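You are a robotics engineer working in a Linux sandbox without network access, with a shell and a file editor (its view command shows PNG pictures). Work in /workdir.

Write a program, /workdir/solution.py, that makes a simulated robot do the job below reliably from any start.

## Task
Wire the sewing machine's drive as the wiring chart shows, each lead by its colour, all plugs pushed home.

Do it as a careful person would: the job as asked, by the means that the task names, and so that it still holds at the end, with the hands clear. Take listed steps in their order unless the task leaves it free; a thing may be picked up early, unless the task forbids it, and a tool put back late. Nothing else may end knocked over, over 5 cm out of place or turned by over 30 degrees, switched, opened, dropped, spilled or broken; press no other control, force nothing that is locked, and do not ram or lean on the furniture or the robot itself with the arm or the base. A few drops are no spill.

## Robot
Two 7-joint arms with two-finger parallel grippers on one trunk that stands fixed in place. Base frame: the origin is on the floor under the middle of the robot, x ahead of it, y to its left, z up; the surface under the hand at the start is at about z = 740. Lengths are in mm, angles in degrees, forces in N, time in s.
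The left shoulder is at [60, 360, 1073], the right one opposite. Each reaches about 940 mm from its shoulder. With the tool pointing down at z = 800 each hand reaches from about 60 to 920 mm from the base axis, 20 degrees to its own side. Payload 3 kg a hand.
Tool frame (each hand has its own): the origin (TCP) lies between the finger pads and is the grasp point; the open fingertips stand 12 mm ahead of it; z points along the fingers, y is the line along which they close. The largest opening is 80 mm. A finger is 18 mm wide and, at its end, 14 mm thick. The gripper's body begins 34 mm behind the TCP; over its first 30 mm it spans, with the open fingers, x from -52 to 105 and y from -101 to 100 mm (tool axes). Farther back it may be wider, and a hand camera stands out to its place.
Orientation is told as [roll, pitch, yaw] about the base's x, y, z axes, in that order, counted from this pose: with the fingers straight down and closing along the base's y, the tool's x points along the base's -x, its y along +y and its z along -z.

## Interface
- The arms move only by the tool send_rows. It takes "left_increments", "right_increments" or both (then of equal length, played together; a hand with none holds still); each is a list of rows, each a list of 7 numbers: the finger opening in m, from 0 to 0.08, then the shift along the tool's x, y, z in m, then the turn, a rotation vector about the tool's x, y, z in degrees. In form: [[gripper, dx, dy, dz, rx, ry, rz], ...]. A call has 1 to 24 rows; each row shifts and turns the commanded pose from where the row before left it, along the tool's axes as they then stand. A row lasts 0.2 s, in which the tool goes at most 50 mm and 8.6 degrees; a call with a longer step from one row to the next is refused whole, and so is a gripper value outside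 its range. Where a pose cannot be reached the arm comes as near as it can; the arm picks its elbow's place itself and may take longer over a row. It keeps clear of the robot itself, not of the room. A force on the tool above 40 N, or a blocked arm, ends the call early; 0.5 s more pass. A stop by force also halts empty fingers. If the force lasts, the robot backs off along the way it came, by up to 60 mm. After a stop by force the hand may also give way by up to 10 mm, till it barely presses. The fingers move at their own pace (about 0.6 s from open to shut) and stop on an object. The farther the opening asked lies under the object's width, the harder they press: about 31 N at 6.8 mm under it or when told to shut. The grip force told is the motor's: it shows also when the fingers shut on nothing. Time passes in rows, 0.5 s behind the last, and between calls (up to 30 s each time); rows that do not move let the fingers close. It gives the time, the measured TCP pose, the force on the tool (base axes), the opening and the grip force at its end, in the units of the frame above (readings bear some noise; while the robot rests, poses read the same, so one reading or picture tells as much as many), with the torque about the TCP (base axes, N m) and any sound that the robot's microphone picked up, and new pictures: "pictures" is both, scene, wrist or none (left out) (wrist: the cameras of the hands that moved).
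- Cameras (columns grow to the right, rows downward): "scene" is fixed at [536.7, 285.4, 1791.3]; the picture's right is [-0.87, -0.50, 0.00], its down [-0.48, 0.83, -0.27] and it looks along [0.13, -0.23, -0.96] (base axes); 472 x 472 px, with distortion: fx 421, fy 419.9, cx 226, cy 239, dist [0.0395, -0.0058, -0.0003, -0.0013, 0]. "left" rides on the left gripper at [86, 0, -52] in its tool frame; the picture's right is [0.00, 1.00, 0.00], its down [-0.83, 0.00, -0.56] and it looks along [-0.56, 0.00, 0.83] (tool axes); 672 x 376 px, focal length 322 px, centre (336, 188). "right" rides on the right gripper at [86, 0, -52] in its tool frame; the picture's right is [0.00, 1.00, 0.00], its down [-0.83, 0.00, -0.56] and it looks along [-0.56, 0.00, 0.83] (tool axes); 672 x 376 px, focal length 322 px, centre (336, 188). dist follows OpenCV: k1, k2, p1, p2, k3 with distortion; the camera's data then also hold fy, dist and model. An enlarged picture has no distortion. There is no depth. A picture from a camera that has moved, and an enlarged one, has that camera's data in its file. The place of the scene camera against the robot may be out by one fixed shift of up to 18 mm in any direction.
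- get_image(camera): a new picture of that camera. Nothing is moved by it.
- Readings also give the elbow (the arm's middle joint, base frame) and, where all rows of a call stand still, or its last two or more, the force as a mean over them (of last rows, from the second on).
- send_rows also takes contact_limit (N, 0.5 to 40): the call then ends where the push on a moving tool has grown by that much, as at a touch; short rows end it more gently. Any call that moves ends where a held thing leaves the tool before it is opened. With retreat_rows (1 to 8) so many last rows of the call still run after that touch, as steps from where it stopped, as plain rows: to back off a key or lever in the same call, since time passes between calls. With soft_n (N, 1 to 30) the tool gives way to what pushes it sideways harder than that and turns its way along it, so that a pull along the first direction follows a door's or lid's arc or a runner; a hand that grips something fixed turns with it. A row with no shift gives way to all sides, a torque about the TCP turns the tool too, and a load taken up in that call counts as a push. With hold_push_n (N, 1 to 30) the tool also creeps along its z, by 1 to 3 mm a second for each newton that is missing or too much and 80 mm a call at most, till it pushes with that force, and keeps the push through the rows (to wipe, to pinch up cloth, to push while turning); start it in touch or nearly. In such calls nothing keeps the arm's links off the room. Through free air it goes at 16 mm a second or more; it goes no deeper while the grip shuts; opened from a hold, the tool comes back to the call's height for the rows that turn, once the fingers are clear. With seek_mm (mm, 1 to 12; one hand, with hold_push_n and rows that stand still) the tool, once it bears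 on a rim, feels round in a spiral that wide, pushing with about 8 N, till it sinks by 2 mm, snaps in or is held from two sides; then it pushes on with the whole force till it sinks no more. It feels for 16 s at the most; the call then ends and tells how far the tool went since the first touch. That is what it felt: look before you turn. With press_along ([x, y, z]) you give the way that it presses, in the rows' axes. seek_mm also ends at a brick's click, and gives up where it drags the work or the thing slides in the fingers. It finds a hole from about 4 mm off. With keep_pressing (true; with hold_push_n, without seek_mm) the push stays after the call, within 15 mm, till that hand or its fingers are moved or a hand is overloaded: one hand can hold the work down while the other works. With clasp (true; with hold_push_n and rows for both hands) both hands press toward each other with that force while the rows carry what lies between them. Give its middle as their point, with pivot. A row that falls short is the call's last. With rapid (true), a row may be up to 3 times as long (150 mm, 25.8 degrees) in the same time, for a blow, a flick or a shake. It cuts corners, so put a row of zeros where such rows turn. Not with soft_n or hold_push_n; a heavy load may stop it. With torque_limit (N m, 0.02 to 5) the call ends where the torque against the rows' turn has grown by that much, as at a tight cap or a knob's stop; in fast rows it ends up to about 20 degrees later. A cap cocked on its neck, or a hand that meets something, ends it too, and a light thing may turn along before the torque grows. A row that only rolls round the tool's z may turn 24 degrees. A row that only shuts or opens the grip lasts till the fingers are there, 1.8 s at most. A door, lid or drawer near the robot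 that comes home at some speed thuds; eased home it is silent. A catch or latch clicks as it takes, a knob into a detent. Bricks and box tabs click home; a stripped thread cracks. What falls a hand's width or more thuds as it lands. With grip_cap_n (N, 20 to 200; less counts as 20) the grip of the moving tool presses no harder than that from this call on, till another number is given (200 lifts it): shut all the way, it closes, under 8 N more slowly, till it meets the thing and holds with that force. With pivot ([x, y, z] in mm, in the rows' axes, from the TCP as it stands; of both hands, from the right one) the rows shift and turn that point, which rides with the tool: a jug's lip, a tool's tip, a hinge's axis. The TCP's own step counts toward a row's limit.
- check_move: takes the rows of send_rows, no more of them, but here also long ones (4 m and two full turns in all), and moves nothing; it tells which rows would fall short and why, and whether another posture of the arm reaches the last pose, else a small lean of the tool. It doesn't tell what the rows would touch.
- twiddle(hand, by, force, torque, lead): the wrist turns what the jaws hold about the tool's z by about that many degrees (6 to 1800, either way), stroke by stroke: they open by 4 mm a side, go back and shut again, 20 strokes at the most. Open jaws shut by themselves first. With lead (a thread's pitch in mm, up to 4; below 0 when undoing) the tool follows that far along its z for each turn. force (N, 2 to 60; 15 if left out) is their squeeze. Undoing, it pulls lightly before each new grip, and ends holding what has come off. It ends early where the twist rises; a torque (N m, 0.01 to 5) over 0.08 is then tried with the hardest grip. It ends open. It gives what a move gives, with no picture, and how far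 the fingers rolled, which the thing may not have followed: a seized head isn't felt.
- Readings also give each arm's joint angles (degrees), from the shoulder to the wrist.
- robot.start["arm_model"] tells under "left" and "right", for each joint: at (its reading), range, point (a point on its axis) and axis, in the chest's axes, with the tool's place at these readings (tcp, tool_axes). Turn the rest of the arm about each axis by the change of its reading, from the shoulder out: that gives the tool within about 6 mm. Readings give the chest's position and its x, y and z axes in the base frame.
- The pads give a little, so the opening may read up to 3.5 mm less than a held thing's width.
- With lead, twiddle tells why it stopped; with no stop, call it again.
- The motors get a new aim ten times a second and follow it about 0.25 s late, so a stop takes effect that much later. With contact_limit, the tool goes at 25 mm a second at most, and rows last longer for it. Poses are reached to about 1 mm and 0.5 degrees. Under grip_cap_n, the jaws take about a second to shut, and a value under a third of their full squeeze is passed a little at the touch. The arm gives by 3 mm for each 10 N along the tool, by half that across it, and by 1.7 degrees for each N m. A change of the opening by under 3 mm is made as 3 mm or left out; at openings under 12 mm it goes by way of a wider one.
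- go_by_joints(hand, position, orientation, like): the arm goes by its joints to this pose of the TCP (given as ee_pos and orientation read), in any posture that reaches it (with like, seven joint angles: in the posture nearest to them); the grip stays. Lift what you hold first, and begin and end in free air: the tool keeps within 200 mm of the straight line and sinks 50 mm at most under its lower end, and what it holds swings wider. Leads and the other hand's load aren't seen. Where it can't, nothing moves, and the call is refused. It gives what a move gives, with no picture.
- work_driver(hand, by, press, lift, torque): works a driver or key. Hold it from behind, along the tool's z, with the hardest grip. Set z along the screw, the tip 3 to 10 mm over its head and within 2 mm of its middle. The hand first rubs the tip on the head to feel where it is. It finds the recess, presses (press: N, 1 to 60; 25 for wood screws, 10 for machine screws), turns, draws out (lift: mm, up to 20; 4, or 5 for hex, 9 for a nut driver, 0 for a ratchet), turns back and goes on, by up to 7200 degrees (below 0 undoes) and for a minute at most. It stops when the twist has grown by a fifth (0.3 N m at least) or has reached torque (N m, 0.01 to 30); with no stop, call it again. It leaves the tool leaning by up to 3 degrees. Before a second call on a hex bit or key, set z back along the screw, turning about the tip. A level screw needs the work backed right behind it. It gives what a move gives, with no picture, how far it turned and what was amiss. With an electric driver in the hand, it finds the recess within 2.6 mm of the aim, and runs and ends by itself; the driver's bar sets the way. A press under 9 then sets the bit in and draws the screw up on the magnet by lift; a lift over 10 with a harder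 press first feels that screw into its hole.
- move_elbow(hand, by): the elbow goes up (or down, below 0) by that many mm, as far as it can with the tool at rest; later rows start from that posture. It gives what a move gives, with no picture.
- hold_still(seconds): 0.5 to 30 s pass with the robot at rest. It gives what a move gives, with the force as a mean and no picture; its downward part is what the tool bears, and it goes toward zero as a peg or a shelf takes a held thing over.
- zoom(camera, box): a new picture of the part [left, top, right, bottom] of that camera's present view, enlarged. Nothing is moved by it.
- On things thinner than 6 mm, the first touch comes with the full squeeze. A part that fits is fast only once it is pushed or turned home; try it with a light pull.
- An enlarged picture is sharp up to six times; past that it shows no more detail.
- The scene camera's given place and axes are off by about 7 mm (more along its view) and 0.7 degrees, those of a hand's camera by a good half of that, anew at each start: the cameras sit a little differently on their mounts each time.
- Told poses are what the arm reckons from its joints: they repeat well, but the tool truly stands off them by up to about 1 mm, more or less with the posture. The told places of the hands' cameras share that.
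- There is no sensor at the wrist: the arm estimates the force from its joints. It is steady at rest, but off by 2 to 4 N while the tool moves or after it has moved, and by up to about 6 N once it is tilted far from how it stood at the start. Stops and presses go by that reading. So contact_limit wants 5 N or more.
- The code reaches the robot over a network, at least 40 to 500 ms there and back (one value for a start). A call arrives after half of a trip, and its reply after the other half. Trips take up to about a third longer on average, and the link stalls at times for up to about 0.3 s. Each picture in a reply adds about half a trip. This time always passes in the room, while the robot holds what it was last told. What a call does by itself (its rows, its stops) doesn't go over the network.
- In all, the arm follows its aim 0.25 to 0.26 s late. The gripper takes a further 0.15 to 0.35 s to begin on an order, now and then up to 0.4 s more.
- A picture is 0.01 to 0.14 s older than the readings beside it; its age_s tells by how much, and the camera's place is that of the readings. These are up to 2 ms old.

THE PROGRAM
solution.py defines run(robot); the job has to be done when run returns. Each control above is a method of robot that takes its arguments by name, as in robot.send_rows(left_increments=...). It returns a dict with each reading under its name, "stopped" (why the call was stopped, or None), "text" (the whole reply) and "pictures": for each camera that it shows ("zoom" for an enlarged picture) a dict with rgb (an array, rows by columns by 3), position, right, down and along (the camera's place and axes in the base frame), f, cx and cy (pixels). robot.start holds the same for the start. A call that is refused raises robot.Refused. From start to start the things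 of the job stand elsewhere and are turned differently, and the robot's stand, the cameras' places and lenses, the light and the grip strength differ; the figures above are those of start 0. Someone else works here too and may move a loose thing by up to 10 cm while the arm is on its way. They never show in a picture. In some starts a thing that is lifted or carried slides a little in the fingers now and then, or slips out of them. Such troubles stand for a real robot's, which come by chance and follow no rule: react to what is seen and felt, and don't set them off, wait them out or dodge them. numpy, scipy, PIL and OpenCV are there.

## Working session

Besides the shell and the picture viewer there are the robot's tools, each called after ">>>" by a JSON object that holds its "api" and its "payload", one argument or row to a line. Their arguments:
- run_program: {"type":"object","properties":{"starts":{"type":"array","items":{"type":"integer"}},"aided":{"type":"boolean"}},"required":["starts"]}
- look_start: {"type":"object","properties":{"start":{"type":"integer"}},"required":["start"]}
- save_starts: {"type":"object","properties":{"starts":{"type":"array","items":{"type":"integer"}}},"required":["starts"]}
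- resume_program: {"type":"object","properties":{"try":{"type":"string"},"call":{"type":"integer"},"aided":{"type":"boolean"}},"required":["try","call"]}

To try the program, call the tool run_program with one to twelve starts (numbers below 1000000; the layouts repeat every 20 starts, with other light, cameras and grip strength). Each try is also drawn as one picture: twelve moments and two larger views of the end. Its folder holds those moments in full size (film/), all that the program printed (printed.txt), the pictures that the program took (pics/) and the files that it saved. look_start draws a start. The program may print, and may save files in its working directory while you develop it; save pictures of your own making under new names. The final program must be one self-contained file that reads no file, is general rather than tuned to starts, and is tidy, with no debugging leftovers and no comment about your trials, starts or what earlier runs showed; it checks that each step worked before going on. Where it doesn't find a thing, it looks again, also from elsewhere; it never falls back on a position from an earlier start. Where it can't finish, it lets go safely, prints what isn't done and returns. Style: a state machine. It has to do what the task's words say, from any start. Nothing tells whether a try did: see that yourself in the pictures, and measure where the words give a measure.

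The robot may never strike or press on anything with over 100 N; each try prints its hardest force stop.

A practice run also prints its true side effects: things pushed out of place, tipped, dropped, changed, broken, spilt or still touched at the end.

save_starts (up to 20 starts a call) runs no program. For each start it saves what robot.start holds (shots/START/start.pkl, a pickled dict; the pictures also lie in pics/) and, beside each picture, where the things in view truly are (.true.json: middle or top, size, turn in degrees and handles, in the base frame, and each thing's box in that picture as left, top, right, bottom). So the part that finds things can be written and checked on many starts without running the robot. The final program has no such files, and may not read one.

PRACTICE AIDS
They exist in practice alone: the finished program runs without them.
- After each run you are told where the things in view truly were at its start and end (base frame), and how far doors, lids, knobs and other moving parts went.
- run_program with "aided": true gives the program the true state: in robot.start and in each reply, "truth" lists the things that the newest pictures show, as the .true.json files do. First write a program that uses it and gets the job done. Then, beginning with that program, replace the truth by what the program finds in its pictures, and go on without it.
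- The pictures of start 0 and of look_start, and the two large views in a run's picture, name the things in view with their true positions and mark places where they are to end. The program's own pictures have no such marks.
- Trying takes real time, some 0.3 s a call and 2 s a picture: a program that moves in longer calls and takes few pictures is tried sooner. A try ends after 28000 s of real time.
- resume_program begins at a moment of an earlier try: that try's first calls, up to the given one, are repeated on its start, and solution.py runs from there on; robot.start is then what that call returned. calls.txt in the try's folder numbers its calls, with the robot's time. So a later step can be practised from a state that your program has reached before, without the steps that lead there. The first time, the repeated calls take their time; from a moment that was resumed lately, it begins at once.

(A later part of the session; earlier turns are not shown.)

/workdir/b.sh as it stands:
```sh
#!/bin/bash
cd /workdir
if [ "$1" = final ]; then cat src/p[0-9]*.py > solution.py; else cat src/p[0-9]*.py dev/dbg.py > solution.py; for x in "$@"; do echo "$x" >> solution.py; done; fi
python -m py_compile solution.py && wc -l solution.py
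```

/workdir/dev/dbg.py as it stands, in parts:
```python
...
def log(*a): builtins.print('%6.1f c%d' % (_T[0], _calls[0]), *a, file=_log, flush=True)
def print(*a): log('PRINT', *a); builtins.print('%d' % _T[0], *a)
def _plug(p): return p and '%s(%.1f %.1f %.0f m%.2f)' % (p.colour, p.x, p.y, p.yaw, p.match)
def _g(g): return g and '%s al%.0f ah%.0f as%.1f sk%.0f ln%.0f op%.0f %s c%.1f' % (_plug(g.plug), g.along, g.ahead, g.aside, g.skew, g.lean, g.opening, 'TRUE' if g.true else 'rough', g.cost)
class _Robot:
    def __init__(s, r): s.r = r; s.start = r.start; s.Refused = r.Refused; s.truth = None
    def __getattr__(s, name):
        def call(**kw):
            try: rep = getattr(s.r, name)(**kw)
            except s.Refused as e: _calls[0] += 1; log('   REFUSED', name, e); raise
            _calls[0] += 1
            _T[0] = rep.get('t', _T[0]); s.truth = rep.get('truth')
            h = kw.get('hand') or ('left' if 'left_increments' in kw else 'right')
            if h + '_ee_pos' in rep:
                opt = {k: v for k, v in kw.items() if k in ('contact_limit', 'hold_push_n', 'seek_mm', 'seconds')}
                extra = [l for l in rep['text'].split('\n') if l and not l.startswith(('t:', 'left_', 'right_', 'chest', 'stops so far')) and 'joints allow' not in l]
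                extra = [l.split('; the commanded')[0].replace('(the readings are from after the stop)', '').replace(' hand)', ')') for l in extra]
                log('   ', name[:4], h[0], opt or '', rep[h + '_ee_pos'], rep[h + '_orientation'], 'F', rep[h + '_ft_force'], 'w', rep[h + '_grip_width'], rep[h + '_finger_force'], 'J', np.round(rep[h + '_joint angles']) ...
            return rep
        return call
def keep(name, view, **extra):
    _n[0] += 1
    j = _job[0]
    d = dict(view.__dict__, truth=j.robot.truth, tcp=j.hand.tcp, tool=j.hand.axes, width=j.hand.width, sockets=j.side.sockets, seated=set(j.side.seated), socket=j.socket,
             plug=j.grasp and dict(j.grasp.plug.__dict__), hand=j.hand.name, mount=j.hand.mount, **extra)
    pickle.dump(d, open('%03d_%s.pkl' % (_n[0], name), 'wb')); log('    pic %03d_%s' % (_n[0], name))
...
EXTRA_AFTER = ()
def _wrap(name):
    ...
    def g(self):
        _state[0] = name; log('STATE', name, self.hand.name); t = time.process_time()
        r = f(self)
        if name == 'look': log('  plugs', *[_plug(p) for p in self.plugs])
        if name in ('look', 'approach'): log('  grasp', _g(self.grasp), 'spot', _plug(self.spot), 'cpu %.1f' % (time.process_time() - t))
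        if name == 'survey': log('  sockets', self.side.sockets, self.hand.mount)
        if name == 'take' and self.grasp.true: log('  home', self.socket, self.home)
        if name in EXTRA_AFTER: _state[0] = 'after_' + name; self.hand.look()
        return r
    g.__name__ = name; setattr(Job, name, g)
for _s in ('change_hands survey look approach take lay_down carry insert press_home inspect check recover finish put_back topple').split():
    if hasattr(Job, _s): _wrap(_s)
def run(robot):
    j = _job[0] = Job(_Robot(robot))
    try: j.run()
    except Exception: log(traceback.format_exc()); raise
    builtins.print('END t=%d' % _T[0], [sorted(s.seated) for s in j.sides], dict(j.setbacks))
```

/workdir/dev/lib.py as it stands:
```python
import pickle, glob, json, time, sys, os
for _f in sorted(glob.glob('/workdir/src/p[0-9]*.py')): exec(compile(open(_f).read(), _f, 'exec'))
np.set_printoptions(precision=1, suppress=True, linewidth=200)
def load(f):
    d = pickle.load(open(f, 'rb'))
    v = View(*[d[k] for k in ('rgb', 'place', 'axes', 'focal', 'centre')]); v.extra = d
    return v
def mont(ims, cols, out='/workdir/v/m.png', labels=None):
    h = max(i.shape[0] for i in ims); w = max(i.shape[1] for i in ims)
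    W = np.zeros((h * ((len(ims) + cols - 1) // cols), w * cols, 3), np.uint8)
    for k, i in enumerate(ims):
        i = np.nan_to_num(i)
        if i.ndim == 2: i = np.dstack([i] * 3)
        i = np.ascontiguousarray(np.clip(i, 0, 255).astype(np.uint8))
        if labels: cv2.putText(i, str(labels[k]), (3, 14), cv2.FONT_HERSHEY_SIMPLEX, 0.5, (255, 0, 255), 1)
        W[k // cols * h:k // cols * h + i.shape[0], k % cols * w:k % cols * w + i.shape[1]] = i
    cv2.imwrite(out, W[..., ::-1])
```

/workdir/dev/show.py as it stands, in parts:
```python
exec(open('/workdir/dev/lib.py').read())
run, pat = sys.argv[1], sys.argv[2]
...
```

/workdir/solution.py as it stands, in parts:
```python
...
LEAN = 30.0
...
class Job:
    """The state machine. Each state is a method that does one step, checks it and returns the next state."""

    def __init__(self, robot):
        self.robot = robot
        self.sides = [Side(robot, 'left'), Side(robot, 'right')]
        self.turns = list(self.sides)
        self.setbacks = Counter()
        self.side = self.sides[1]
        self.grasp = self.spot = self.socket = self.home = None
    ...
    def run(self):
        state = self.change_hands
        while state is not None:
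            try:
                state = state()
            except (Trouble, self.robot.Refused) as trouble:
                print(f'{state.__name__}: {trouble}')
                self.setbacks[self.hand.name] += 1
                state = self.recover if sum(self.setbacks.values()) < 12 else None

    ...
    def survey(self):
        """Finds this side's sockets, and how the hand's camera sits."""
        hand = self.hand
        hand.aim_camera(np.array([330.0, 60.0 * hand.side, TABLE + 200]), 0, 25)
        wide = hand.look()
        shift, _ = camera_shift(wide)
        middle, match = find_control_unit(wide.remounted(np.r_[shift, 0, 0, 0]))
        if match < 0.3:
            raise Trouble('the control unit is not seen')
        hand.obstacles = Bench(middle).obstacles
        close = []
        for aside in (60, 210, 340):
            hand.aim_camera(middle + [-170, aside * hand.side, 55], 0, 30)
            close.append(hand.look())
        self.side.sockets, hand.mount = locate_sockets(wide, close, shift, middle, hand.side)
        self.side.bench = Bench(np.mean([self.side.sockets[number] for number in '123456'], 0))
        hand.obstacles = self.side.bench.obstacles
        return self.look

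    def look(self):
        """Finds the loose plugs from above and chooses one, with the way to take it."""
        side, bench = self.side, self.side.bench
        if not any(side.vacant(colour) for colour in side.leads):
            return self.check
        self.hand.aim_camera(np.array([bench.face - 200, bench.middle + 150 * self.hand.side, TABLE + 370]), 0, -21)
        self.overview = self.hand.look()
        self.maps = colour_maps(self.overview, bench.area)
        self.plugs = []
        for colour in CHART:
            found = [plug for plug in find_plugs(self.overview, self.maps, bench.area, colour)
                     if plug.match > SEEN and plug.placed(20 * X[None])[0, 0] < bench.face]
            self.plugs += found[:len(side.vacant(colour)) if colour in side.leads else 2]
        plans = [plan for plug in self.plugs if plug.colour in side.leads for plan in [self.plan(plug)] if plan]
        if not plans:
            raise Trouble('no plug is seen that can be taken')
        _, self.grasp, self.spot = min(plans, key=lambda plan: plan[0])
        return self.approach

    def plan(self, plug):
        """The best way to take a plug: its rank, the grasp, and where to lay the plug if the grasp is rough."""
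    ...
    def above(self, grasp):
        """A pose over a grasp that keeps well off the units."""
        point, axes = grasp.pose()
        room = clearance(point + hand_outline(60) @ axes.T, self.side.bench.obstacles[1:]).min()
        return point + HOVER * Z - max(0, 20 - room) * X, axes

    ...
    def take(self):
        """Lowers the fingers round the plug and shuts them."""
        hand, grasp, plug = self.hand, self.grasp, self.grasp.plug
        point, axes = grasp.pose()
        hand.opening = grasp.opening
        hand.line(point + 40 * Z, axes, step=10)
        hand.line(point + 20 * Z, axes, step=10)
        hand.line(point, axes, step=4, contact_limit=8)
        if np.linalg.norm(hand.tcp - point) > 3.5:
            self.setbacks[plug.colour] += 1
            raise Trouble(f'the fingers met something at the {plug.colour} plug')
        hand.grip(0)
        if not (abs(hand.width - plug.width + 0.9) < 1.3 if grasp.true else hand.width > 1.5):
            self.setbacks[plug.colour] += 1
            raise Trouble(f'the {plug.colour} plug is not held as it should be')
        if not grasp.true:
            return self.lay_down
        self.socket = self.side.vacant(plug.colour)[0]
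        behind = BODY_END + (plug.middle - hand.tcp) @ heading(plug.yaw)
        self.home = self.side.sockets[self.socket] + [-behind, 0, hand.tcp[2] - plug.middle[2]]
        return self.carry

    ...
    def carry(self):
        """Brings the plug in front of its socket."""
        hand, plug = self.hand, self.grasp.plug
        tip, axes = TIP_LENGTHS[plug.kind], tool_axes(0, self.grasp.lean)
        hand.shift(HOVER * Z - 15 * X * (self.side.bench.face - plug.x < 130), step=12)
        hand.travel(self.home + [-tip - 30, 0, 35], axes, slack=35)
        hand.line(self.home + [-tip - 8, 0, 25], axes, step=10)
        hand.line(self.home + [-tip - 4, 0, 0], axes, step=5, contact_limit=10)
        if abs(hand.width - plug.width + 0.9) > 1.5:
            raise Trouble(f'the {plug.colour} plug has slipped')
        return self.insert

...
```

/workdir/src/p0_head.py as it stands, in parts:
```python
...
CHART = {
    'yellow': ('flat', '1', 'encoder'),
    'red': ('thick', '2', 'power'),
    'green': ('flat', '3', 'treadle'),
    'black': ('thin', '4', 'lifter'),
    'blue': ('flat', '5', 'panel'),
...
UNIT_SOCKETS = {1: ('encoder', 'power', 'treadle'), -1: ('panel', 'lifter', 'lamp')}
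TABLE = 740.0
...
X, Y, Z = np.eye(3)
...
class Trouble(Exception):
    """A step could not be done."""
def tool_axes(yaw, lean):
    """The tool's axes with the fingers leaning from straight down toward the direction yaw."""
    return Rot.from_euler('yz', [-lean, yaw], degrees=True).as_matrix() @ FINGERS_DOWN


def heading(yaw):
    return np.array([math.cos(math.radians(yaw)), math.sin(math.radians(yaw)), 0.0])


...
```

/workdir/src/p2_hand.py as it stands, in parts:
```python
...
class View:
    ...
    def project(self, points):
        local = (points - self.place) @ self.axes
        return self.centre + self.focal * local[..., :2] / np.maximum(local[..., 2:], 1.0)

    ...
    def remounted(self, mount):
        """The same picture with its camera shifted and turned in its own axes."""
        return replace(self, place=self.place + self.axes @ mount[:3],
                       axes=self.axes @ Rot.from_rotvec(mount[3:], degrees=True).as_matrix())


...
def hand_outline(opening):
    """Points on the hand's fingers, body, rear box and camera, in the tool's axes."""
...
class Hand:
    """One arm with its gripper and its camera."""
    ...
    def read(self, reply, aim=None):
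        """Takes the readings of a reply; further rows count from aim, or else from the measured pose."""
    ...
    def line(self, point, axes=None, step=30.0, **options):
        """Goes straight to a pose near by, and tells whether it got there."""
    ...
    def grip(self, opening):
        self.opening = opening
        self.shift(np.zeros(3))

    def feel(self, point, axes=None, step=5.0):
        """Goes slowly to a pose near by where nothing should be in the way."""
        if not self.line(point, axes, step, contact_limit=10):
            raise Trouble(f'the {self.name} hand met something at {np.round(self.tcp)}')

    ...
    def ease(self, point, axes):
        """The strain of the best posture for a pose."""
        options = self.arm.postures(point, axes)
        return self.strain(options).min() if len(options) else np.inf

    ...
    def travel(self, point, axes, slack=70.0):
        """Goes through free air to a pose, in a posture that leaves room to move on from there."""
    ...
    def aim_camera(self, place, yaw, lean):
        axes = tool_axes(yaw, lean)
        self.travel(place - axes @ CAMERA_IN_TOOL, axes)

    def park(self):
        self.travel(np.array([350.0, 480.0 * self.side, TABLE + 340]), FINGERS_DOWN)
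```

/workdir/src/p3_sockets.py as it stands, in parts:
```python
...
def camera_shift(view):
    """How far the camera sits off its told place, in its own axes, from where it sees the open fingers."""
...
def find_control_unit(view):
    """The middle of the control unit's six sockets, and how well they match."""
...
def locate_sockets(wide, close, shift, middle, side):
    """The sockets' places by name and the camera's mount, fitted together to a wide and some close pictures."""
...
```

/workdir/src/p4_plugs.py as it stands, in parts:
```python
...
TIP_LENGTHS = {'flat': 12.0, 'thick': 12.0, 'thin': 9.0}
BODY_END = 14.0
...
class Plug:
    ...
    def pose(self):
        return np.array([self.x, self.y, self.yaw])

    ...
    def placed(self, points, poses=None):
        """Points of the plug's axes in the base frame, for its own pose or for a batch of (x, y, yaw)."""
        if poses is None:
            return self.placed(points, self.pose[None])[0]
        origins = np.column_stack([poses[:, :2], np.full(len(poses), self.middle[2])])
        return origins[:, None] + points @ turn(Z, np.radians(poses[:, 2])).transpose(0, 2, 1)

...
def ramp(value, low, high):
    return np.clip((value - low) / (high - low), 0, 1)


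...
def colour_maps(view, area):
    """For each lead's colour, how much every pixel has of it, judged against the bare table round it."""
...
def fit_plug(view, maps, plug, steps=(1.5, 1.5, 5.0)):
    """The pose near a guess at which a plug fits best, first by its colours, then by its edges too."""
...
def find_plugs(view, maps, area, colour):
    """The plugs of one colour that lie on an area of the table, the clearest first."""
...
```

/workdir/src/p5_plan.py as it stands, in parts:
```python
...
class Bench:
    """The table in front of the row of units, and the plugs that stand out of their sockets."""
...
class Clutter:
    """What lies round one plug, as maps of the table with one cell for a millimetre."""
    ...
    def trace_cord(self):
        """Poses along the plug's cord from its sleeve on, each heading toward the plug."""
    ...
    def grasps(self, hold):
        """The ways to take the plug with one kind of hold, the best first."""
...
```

```bash
cd /workdir && cat > src/p6_job.py <<'EOF'
HOVER = 60.0
# Places of the camera before the units' faces, out from the control unit's middle and over the table, with the lean.
OUTLOOKS = [(200, 150, 370, -21), (150, 30, 280, -12), (150, 290, 280, -12), (290, 150, 300, 0)]
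# Offsets across a socket at which its hole is felt for.
FEELS = [np.zeros(3)] + [reach * (math.sin(angle) * Y + math.cos(angle) * Z)
                         for reach, count in ((2.4, 6), (4.5, 10)) for angle in np.arange(count) * 2 * math.pi / count]


class Job:
    """The state machine. Each state is a method that does one step, checks it and returns the next state."""

    def __init__(self, robot):
        self.robot = robot
        self.hand, self.other = Hand(robot, 'right'), Hand(robot, 'left')
        self.bench = None
        self.sockets = {}
        self.checked, self.stuck = set(), set()
        self.troubles = self.misses = 0
        self.moves = Counter()
        self.overview = self.maps = self.plugs = None
        self.clutter = self.grasp = self.socket = self.home = None

    def run(self):
        state = self.change_hands
        while state is not None:
            try:
                state = state()
            except (Trouble, self.robot.Refused) as trouble:
                print(f'{state.__name__}: {trouble}')
                self.troubles += 1
                state = self.recover if self.troubles < 15 else None

    def vacant(self, colour):
        """The sockets that a lead has still to go into, the other unit's first."""
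        return [name for name in CHART[colour][:0:-1] if not self.bench or name not in self.bench.seated]

    def to_wire(self, hand):
        return [colour for colour, (_, _, unit) in CHART.items() if unit in UNIT_SOCKETS[hand.side] and self.vacant(colour)]

    def change_hands(self):
        """Gives the turn to the other hand if it has work, so that both sides are cleared from the units outward."""
        hands = [self.other, self.hand]
        busy = [hand for hand in hands if self.to_wire(hand) and hand not in self.stuck]
        busy = busy or [hand for hand in hands[::-1] if hand not in self.checked]
        if not busy or busy[0] is self.other:
            self.hand.park()
            self.hand, self.other = hands
        self.misses = 0
        if not busy:
            return None
        if self.hand not in self.sockets:
            return self.survey
        return self.look if self.to_wire(self.hand) and self.hand not in self.stuck else self.check

    def survey(self):
        """Finds the sockets on this hand's side, and how its camera sits."""
        hand = self.hand
        hand.aim_camera(np.array([330.0, 60.0 * hand.side, TABLE + 200]), 0, 25)
        wide = hand.look()
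        shift, _ = camera_shift(wide)
        middle, match = find_control_unit(wide.remounted(np.r_[shift, 0, 0, 0]))
        if match < 0.3:
            raise Trouble('the control unit is not seen')
        hand.bench = self.bench or Bench(middle)
        close = []
        for aside in (60, 210, 340):
            hand.aim_camera(middle + [-170, aside * hand.side, 55], 0, 30)
            close.append(hand.look())
        self.sockets[hand], hand.mount = locate_sockets(wide, close, shift, middle, hand.side)
        if self.bench is None:
            self.bench = hand.bench = Bench(np.mean([self.sockets[hand][number] for number in '123456'], 0))
        return self.change_hands if len(self.sockets) < 2 else self.look

    def look(self):
        """Finds the loose plugs from above and chooses one, with the way to take it."""
        hand, bench = self.hand, self.bench
        before, out, height, lean = OUTLOOKS[self.misses]
        hand.aim_camera(np.array([bench.face - before, bench.middle + out * hand.side, TABLE + height]), 0, lean)
        self.overview = hand.look()
        self.maps = colour_maps(self.overview, bench.area)
        self.plugs = []
        for colour in filter(self.vacant, CHART):
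            found = [plug for plug in find_plugs(self.overview, self.maps, bench.area, colour)
                     if plug.match > (0.35 if self.misses else 0.45) and plug.placed(20 * X[None])[0, 0] < bench.face]
            self.plugs += found[:len(self.vacant(colour))]
        plans = [plan for plug in self.plugs if plug.colour in self.to_wire(hand) for plan in self.plans(plug)]
        if plans:
            _, self.clutter, self.grasp, self.socket = min(plans, key=lambda plan: plan[0])
            self.misses = 0
            return self.approach
        self.misses += 1
        if self.misses < len(OUTLOOKS):
            return self.look
        self.stuck.add(hand)
        return self.change_hands

    def plans(self, plug):
        """Ways to take a plug, each with its rank. Plugs near the units go first, before seated ones overhang them."""
        def crowding(name):
            x, y, _ = self.sockets[self.hand][name]
            return sum(ramp(x - other.x, 120, 60) * ramp(abs(y - other.y), 90, 40) for other in self.plugs if other is not plug)

        clutter = Clutter(self.bench, self.overview, self.maps, self.plugs, plug)
        socket = min(self.vacant(plug.colour), key=crowding)
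        rank = 0.14 * min(self.bench.face - plug.x, 150) + 4 * len(self.vacant(plug.colour))
        for hold in ('true', 'body', 'cord'):
            for grasp in clutter.grasps(hold)[::8]:
                if self.hand.ease(*grasp.pose()) < 6:
                    extra = 6 * crowding(socket) if hold == 'true' else 1.5 * self.moves[plug.colour]
                    yield rank + grasp.cost + extra, clutter, grasp, socket
                    if grasp.cost < 7:
                        return
                    break

    def above(self, grasp):
        """A pose over a grasp that keeps well off the units."""
        point, axes = grasp.pose()
        room = self.bench.face - (point + hand_outline(grasp.opening) @ axes.T)[:, 0].max()
        return point + HOVER * Z - max(0, 20 - room) * X, axes

    def approach(self):
        """Looks from close by whether the chosen plug still lies there, and centres the grasp on it."""
        hand, grasp, plug = self.hand, self.grasp, self.grasp.plug
        self.bench.failed.append(grasp)
        hand.travel(*self.above(grasp))
        hand.grip(grasp.opening)
        if grasp.hold != 'cord':
            view = hand.look()
            closer = fit_plug(view, colour_maps(view, plug.middle[:2] + [[-90], [90]]), plug)
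            across = heading(grasp.yaw + 90)
            off = (closer.middle - plug.middle) @ across
            if closer.match < 0.3 or abs(off) > 4:
                raise Trouble(f'the {plug.colour} plug is not where it was seen')
            self.grasp = replace(grasp, x=grasp.x + 0.7 * off * across[0], y=grasp.y + 0.7 * off * across[1])
        return self.take

    def lower(self, grasp):
        """Comes down at a grasp as far as the table lets it, and tells how far above it the hand stopped."""
        point, axes = grasp.pose()
        self.hand.feel(point + 45 * Z, axes)
        self.hand.line(point, axes, step=4, contact_limit=9)
        return np.linalg.norm(self.hand.tcp - point)

    def take(self):
        """Lowers the fingers round the plug and shuts them."""
        hand, grasp, plug = self.hand, self.grasp, self.grasp.plug
        self.checked, self.stuck = set(), set()
        if self.lower(grasp) > 3.5:
            raise Trouble(f'the fingers met something at the {plug.colour} plug')
        hand.grip(0)
        if hand.width < 1.0 or grasp.hold == 'true' and not self.held_squarely():
            raise Trouble(f'the {plug.colour} plug is not held as it should be')
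        if grasp.hold != 'true':
            return self.move_aside
        behind = BODY_END + (plug.middle - hand.tcp) @ heading(plug.yaw)
        self.home = self.sockets[hand][self.socket] + [-behind, 0, hand.tcp[2] - plug.middle[2]]
        return self.carry

    def held_squarely(self):
        return abs(self.hand.width - self.grasp.plug.width + 0.9) < 1.4

    def lift(self):
        """Rises from a grasp, and a little away from the units."""
        self.hand.feel(self.hand.aim[0] + 40 * Z)
        self.hand.line(self.above(self.grasp)[0], step=10)

    def move_aside(self):
        """Takes a roughly held plug to where a true grasp has room."""
        hand, grasp, plug = self.hand, self.grasp, self.grasp.plug
        self.moves[plug.colour] += 1
        if hand.width < plug.width + 2:
            grasp = replace(grasp, skew=180 * round(grasp.skew / 180))
        anchors = [self.bench.seated[name] for name in CHART[plug.colour][1:] if name in self.bench.seated]
        spots = self.clutter.spots(grasp, anchors) + [replace(grasp, x=max(grasp.x - 80, self.bench.face - 250))]
        spot = next((spot for spot in spots if hand.ease(*spot.pose()) < 6), grasp)
        if grasp.hold == 'cord':
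            hand.line(hand.aim[0] + [min(0, max(-60, spot.x - grasp.x)), 0, 20], step=5, contact_limit=9)
            hand.shift(30 * Z, step=10)
        else:
            self.lift()
        self.grasp = spot
        return self.put_down

    def put_down(self):
        """Lays the held plug on the table and lets it go."""
        hand = self.hand
        hand.travel(*self.above(self.grasp), slack=35)
        self.lower(self.grasp)
        hand.grip(min(80, hand.width + 9))
        self.lift()
        return self.look

    def carry(self):
        """Brings the plug in front of its socket."""
        hand, plug = self.hand, self.grasp.plug
        before, axes = self.home - (TIP_LENGTHS[plug.kind] + 5) * X, tool_axes(0, self.grasp.lean)
        self.lift()
        hand.travel(before + [-20, 0, 40], axes, slack=35)
        hand.line(before + 25 * Z, axes, step=10)
        hand.feel(before, axes)
        if not self.held_squarely():
            raise Trouble(f'the {plug.colour} plug has slipped')
        return self.find_hole

    def find_hole(self):
        """Feels with the tip until it goes in deeper than the unit's face."""
        hand, tip = self.hand, TIP_LENGTHS[self.grasp.plug.kind]
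        face = self.home[0] - tip
        for offset in FEELS:
            front = np.r_[face - 3.5, self.home[1:] + offset[1:]]
            hand.line(front, step=4)
            hand.line(front + 11 * X, step=1, contact_limit=6)
            if hand.snapped or hand.tcp[0] > face + 3.2:
                self.home = self.home + offset
                return self.push_home
            face = min(face, hand.tcp[0])
            hand.shift((face - 3.5 - hand.aim[0][0]) * X, step=4)
        hand.shift(-12 * X, step=4)
        hand.shift(40 * Z, step=10)
        return self.put_down

    def push_home(self):
        """Pushes the plug past its catch and lets it go."""
        hand, plug = self.hand, self.grasp.plug
        snapped = hand.snapped
        hand.line(self.home + 10 * X, step=1.2, contact_limit=12 if snapped else 25)
        snapped |= hand.snapped
        if hand.aim[0][0] > hand.tcp[0] + 2:
            hand.shift((hand.tcp[0] + 1 - hand.aim[0][0]) * X, step=3)
        hand.grip(plug.width + 5)
        self.bench.seated[self.socket] = self.sockets[hand][self.socket]
        self.bench.failed.clear()
        return self.withdraw if snapped else self.push_from_behind

    def push_from_behind(self):
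        """Pushes on the back of the plug's body, with the fingers either side of its sleeve."""
        hand, axes = self.hand, tool_axes(0, LEAN)
        home = self.sockets[hand][self.socket] + [-2 * BODY_END - 13.8, 0, 5]
        hand.feel(home - 11 * X, axes)
        hand.grip(8.5)
        hand.line(home + 12 * X, step=1.2, contact_limit=30)
        hand.shift(-14 * X, step=4)
        hand.grip(20)
        return self.withdraw

    def withdraw(self):
        """Takes the open fingers up and away from the seated plug."""
        self.hand.feel(self.hand.aim[0] + [-6, 0, 30])
        self.hand.shift([-25, 0, 30], step=15)
        colour = next(colour for colour in CHART if self.socket in CHART[colour])
        return self.look if self.vacant(colour) else self.change_hands

    def check(self):
        hand, bench = self.hand, self.bench
        hand.aim_camera(np.array([bench.face - 110, bench.middle + 190 * hand.side, TABLE + 330]), 0, -21)
        hand.look()
        self.checked.add(hand)
        return self.change_hands

    def recover(self):
        """Lets go of whatever is held and rises clear."""
        hand = self.hand
        if hand.opening < 12:
            hand.grip(min(80, hand.width + 9))
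        if hand.tcp[2] < TABLE + 75:
            hand.line(np.r_[hand.aim[0][:2] - [3, 0], TABLE + 85], step=5, contact_limit=15)
        return self.look if hand in self.sockets else self.survey


def run(robot):
    Job(robot).run()
EOF
python - <<'EOF'
s=open('/workdir/dev/dbg.py').read()
a=s.index('def _g(g)'); b=s.index('class _Robot')
s=s[:a]+'''def _g(g): return g and '%s %s (%.0f %.0f %.0f) sk%.0f ln%.0f op%.0f c%.1f' % (_plug(g.plug), g.hold.upper(), g.x, g.y, g.yaw, g.skew, g.lean, g.opening, g.cost)
'''+s[b:]
s=s.replace("sockets=j.side.sockets, seated=set(j.side.seated)","sockets=j.sockets.get(j.hand), seated=dict(j.bench.seated) if j.bench else {}")
a=s.index("        if name == 'look': log('  plugs'"); b=s.index("        if name in EXTRA_AFTER")
s=s[:a]+'''        if name == 'look':
            log('  plugs', *[_plug(p) for p in self.plugs])
            log('  grasp', _g(self.grasp) + ' ' + self.socket if r.__name__ == 'approach' else 'NONE', 'cpu %.1f' % (time.process_time() - t))
        if name == 'move_aside': log('  NOTE spot', _g(self.grasp).split(') ', 1)[1], 'w', self.hand.width)
        if name == 'survey': log('  sockets', self.sockets[self.hand], self.hand.mount)
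        if name == 'find_hole': log('  NOTE hole', r.__name__, 'calls', _calls[0] - c0, self.hand.tcp - self.home, 'snap' * self.hand.snapped)
        if name == 'push_home': log('  NOTE push', r.__name__, self.hand.tcp - self.home)
'''+s[b:]
s=s.replace("t = time.process_time()\n","t = time.process_time(); c0 = _calls[0]\n")
a=s.index("for _s in ("); b=s.index("def run(robot)")
s=s[:a]+'''for _s in ('change_hands survey look approach take move_aside put_down carry find_hole push_home push_from_behind withdraw check recover finish topple reseat').split():
    if hasattr(Job, _s): _wrap(_s)
'''+s[b:]
s=s.replace("[sorted(s.seated) for s in j.sides], dict(j.setbacks))","'vacant', [n for c in CHART for n in j.vacant(c)], 'moves', sum(j.moves.values()))")
open('/workdir/dev/dbg.py','w').write(s)
EOF
cat > dev/s.sh <<'EOF'
#!/bin/bash
grep -E "  grasp|PRINT|REFUSED|passed its limit|Traceback|Error|NOTE|pop|thud|leaves|left the" /workdir/runs/$1/log.txt | grep -v "NOTE hole push_home calls 2" | grep -v "NOTE push withdraw" | sed -E 's/J \[[^]]*\]//; s/ +/ /g; s/ cpu.*//; s/ grasp//' | cut -c1-${2:-170}
EOF
./b.sh && python - <<'EOF'
exec(open('/workdir/dev/lib.py').read())
for f in ('runs/012_start3/023_look.pkl','runs/012_start1/049_look.pkl','runs/012_start1/074_look.pkl'):
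    v=load(f); S=v.extra['sockets']; B=Bench(S['1']-97.5*Y); B.seated={n:S[n] for n in v.extra['seated']}
    maps=colour_maps(v,B.area); plugs=[p for c in CHART for p in find_plugs(v,maps,B.area,c)[:2] if p.match>.35]
    print(f,[(p.colour,round(B.face-p.x),round(p.y),round(p.yaw),round(p.match,2)) for p in plugs])
    for p in plugs:
        if B.face-p.x<70:
            t=time.time(); C=Clutter(B,v,maps,plugs,p)
            for h in ('true','body','cord'):
                g=C.grasps(h); print(p.colour,h,len(g),g and np.array([B.face-g[0].x,g[0].y,g[0].yaw,g[0].lean,g[0].opening,g[0].skew,g[0].cost]),'%.1f'%(time.time()-t))
            if g: s=C.spots(replace(g[0],skew=180*round(g[0].skew/180)),[]); print(len(C.trace_cord()),s and (B.face-s[0].x,s[0].y,s[0].yaw,s[0].cost),'%.1f'%(time.time()-t))
EOF
```

```text
1110 solution.py
runs/012_start3/023_look.pkl [('yellow', -2, 193, 1, np.float64(0.74)), ('red', 35, 271, -84, np.float64(0.74)), ('red', 0, 364, 1, np.float64(0.61)), ('green', 209, 283, -84, np.float64(0.74)), ('green', 244, 282, -89, np.float64(0.73)), ('black', 148, -7, 77, np.float64(0.8)), ('black', 180, -8, 78, np.float64(0.79)), ('blue', 67, -59, 108, np.float64(0.49)), ('blue', 101, -71, 107, np.float64(0.48)), ('white', 192, 100, 84, np.float64(0.93)), ('white', 228, 105, 85, np.float64(0.87))]
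yellow true 0 [] 0.3
yellow body 0 [] 0.6
yellow cord 200 [ 49.9 194.3  -3.8  30.   48.    0.    7.4] 0.7
20 (np.float64(136.95058077080438), np.float64(193.0811875422172), np.float64(0.0), np.float32(3.0102208)) 1.0
red true 0 [] 0.2
red body 0 [] 0.4
red cord 10 [ 60.8 415.4 -34.2  30.   48.   45.   12.2] 0.5
20 (np.float64(197.93914959169967), np.float64(427.67202141439657), np.float64(-75.0), np.float32(3.9750557)) 0.8
red true 0 [] 0.2
red body 0 [] 0.4
red cord 200 [ 74.7 372.4 -13.8  10.   18.    0.    7.5] 0.6
20 (np.float64(160.5955996912101), np.float64(363.5811875422172), np.float64(0.0), np.float32(2.9545143)) 0.9
blue true 0 [] 0.2
blue body 102 [  66.9  -59.4  -11.7   10.    60.  -120.     9.9] 0.3
blue cord 0 [] 0.3
runs/012_start1/049_look.pkl [('yellow', -1, 219, -3, np.float64(0.73)), ('red', 0, 175, -3, np.float64(0.71)), ('green', -1, 135, -4, np.float64(0.9)), ('black', 133, -9, 84, np.float64(0.86)), ('black', 168, -12, 90, np.float64(0.76)), ('blue', 26, 58, 92, np.float64(0.97)), ('blue', 210, 74, 129, np.float64(0.9)), ('white', 205, -88, 80, np.float64(0.97)), ('white', 240, -84, 81, np.float64(0.94))]
yellow true 0 [] 0.2
yellow body 0 [] 0.3
yellow cord 200 [ 34.5 222.1  -7.9  30.   18.    0.    6.5] 0.4
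20 (np.float64(120.97091997642622), np.float64(129.32500000000573), np.float64(0.0), np.float32(3.630028)) 0.6
red true 0 [] 0.2
red body 0 [] 0.3
red cord 200 [ 43.6 181.6 -12.9  30.   18.    0.    6.7] 0.4
20 (np.float64(128.741797648662), np.float64(130.45000000000573), np.float64(0.0), np.float32(3.0826247)) 0.6
green true 0 [] 0.2
green body 0 [] 0.3
green cord 200 [ 35.2 138.   -8.8  30.   18.    0.    6.5] 0.4
13 (np.float64(120.97091997642622), np.float64(134.70000000000573), np.float64(0.0), np.float32(3.015381)) 0.6
blue true 0 [] 0.2
blue body 24 [  34.3   59.8  -13.3   30.    60.  -105.    13.5] 0.3
blue cord 35 [ 53.7 -98.9  26.7  30.   36.  -30.   10.7] 0.4
20 (np.float64(197.55056338242196), np.float64(170.50056338242763), np.float64(-45.0), np.float32(3.9067805)) 0.5
runs/012_start1/074_look.pkl [('yellow', -1, 324, -1, np.float64(0.65)), ('red', 0, 176, -3, np.float64(0.71)), ('green', 0, 135, -4, np.float64(0.92)), ('black', 9, 92, -172, np.float64(0.4)), ('black', 11, -209, -174, np.float64(0.4)), ('blue', 18, 77, 62, np.float64(0.6)), ('white', -2, -303, -3, np.float64(0.84)), ('white', 15, 7, -168, np.float64(0.37))]
yellow true 0 [] 0.1
yellow body 0 [] 0.5
yellow cord 200 [ 34.9 327.1 -11.2  30.   26.    0.    6.8] 0.6
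20 (np.float64(120.88376045172402), np.float64(354.45000000000573), np.float64(0.0), np.float32(3.144098)) 1.1
red true 0 [] 0.2
red body 0 [] 0.3
red cord 200 [ 43.4 181.8 -12.9  30.   18.    0.    6.7] 0.4
19 (np.float64(128.741797648662), np.float64(130.57500000000573), np.float64(0.0), np.float32(3.0866988)) 1.0
green true 0 [] 0.2
green body 0 [] 0.3
green cord 200 [ 35.3 138.1  -8.8  30.   18.    0.    6.5] 0.4
13 (np.float64(120.97091997642622), np.float64(134.82500000000573), np.float64(0.0), np.float32(3.0111008)) 1.0
black true 0 [] 0.2
black body 0 [] 0.3
black cord 0 [] 0.3
black true 0 [] 0.2
black body 0 [] 0.6
black cord 0 [] 0.6
blue true 0 [] 0.2
blue body 0 [] 0.2
blue cord 50 [ 55.8   3.4  22.5  10.   48.  -45.   11.9] 0.4
20 (np.float64(201.60348323763458), np.float64(80.26565326058258), np.float64(60.0), np.float32(2.370543)) 1.0
white true 0 [] 0.2
white body 0 [] 0.6
white cord 200 [  79.1 -286.7  -12.9   30.    26.    15.     8. ] 0.8
20 (np.float64(167.3494737660866), np.float64(-257.92499999999427), np.float64(0.0), np.float32(3.2353804)) 1.1
white true 0 [] 0.2
white body 0 [] 0.5
white cord 0 [] 0.6
```

```bash
cd /workdir && python - <<'EOF'
s=open('/workdir/src/p6_job.py').read()
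s=s.replace('''        self.plugs = []
        for colour in filter(self.vacant, CHART):
            found = [plug for plug in find_plugs(self.overview, self.maps, bench.area, colour)
                     if plug.match > (0.35 if self.misses else 0.45) and plug.placed(20 * X[None])[0, 0] < bench.face]
            self.plugs += found[:len(self.vacant(colour))]
''','''        self.plugs = [plug for colour in filter(self.vacant, CHART) for plug in self.loose_plugs(colour)]
''')
s=s.replace('''    def plans(self, plug):''','''    def anchors(self, colour):
        """The sockets in which a lead is seated."""
        return [self.bench.seated[name] for name in CHART[colour][1:] if name in self.bench.seated]

    def loose_plugs(self, colour):
        """The plugs of a lead that the overview shows on the table."""
        def is_loose(plug):
            pixel = self.overview.project(plug.middle)
            apart = all(np.linalg.norm(self.overview.project(socket - 20 * X) - pixel) > 18 for socket in self.anchors(colour))
            return apart and plug.placed(20 * X[None])[0, 0] < self.bench.face and plug.match > (0.35 if self.misses else 0.45)

        return list(filter(is_loose, find_plugs(self.overview, self.maps, self.bench.area, colour)))[:len(self.vacant(colour))]

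    def plans(self, plug):''')
s=s.replace('''        anchors = [self.bench.seated[name] for name in CHART[plug.colour][1:] if name in self.bench.seated]
        spots = self.clutter.spots(grasp, anchors)''','''        spots = self.clutter.spots(grasp, self.anchors(plug.colour))''')
open('/workdir/src/p6_job.py','w').write(s)
EOF
./b.sh
```

```text
1118 solution.py
```

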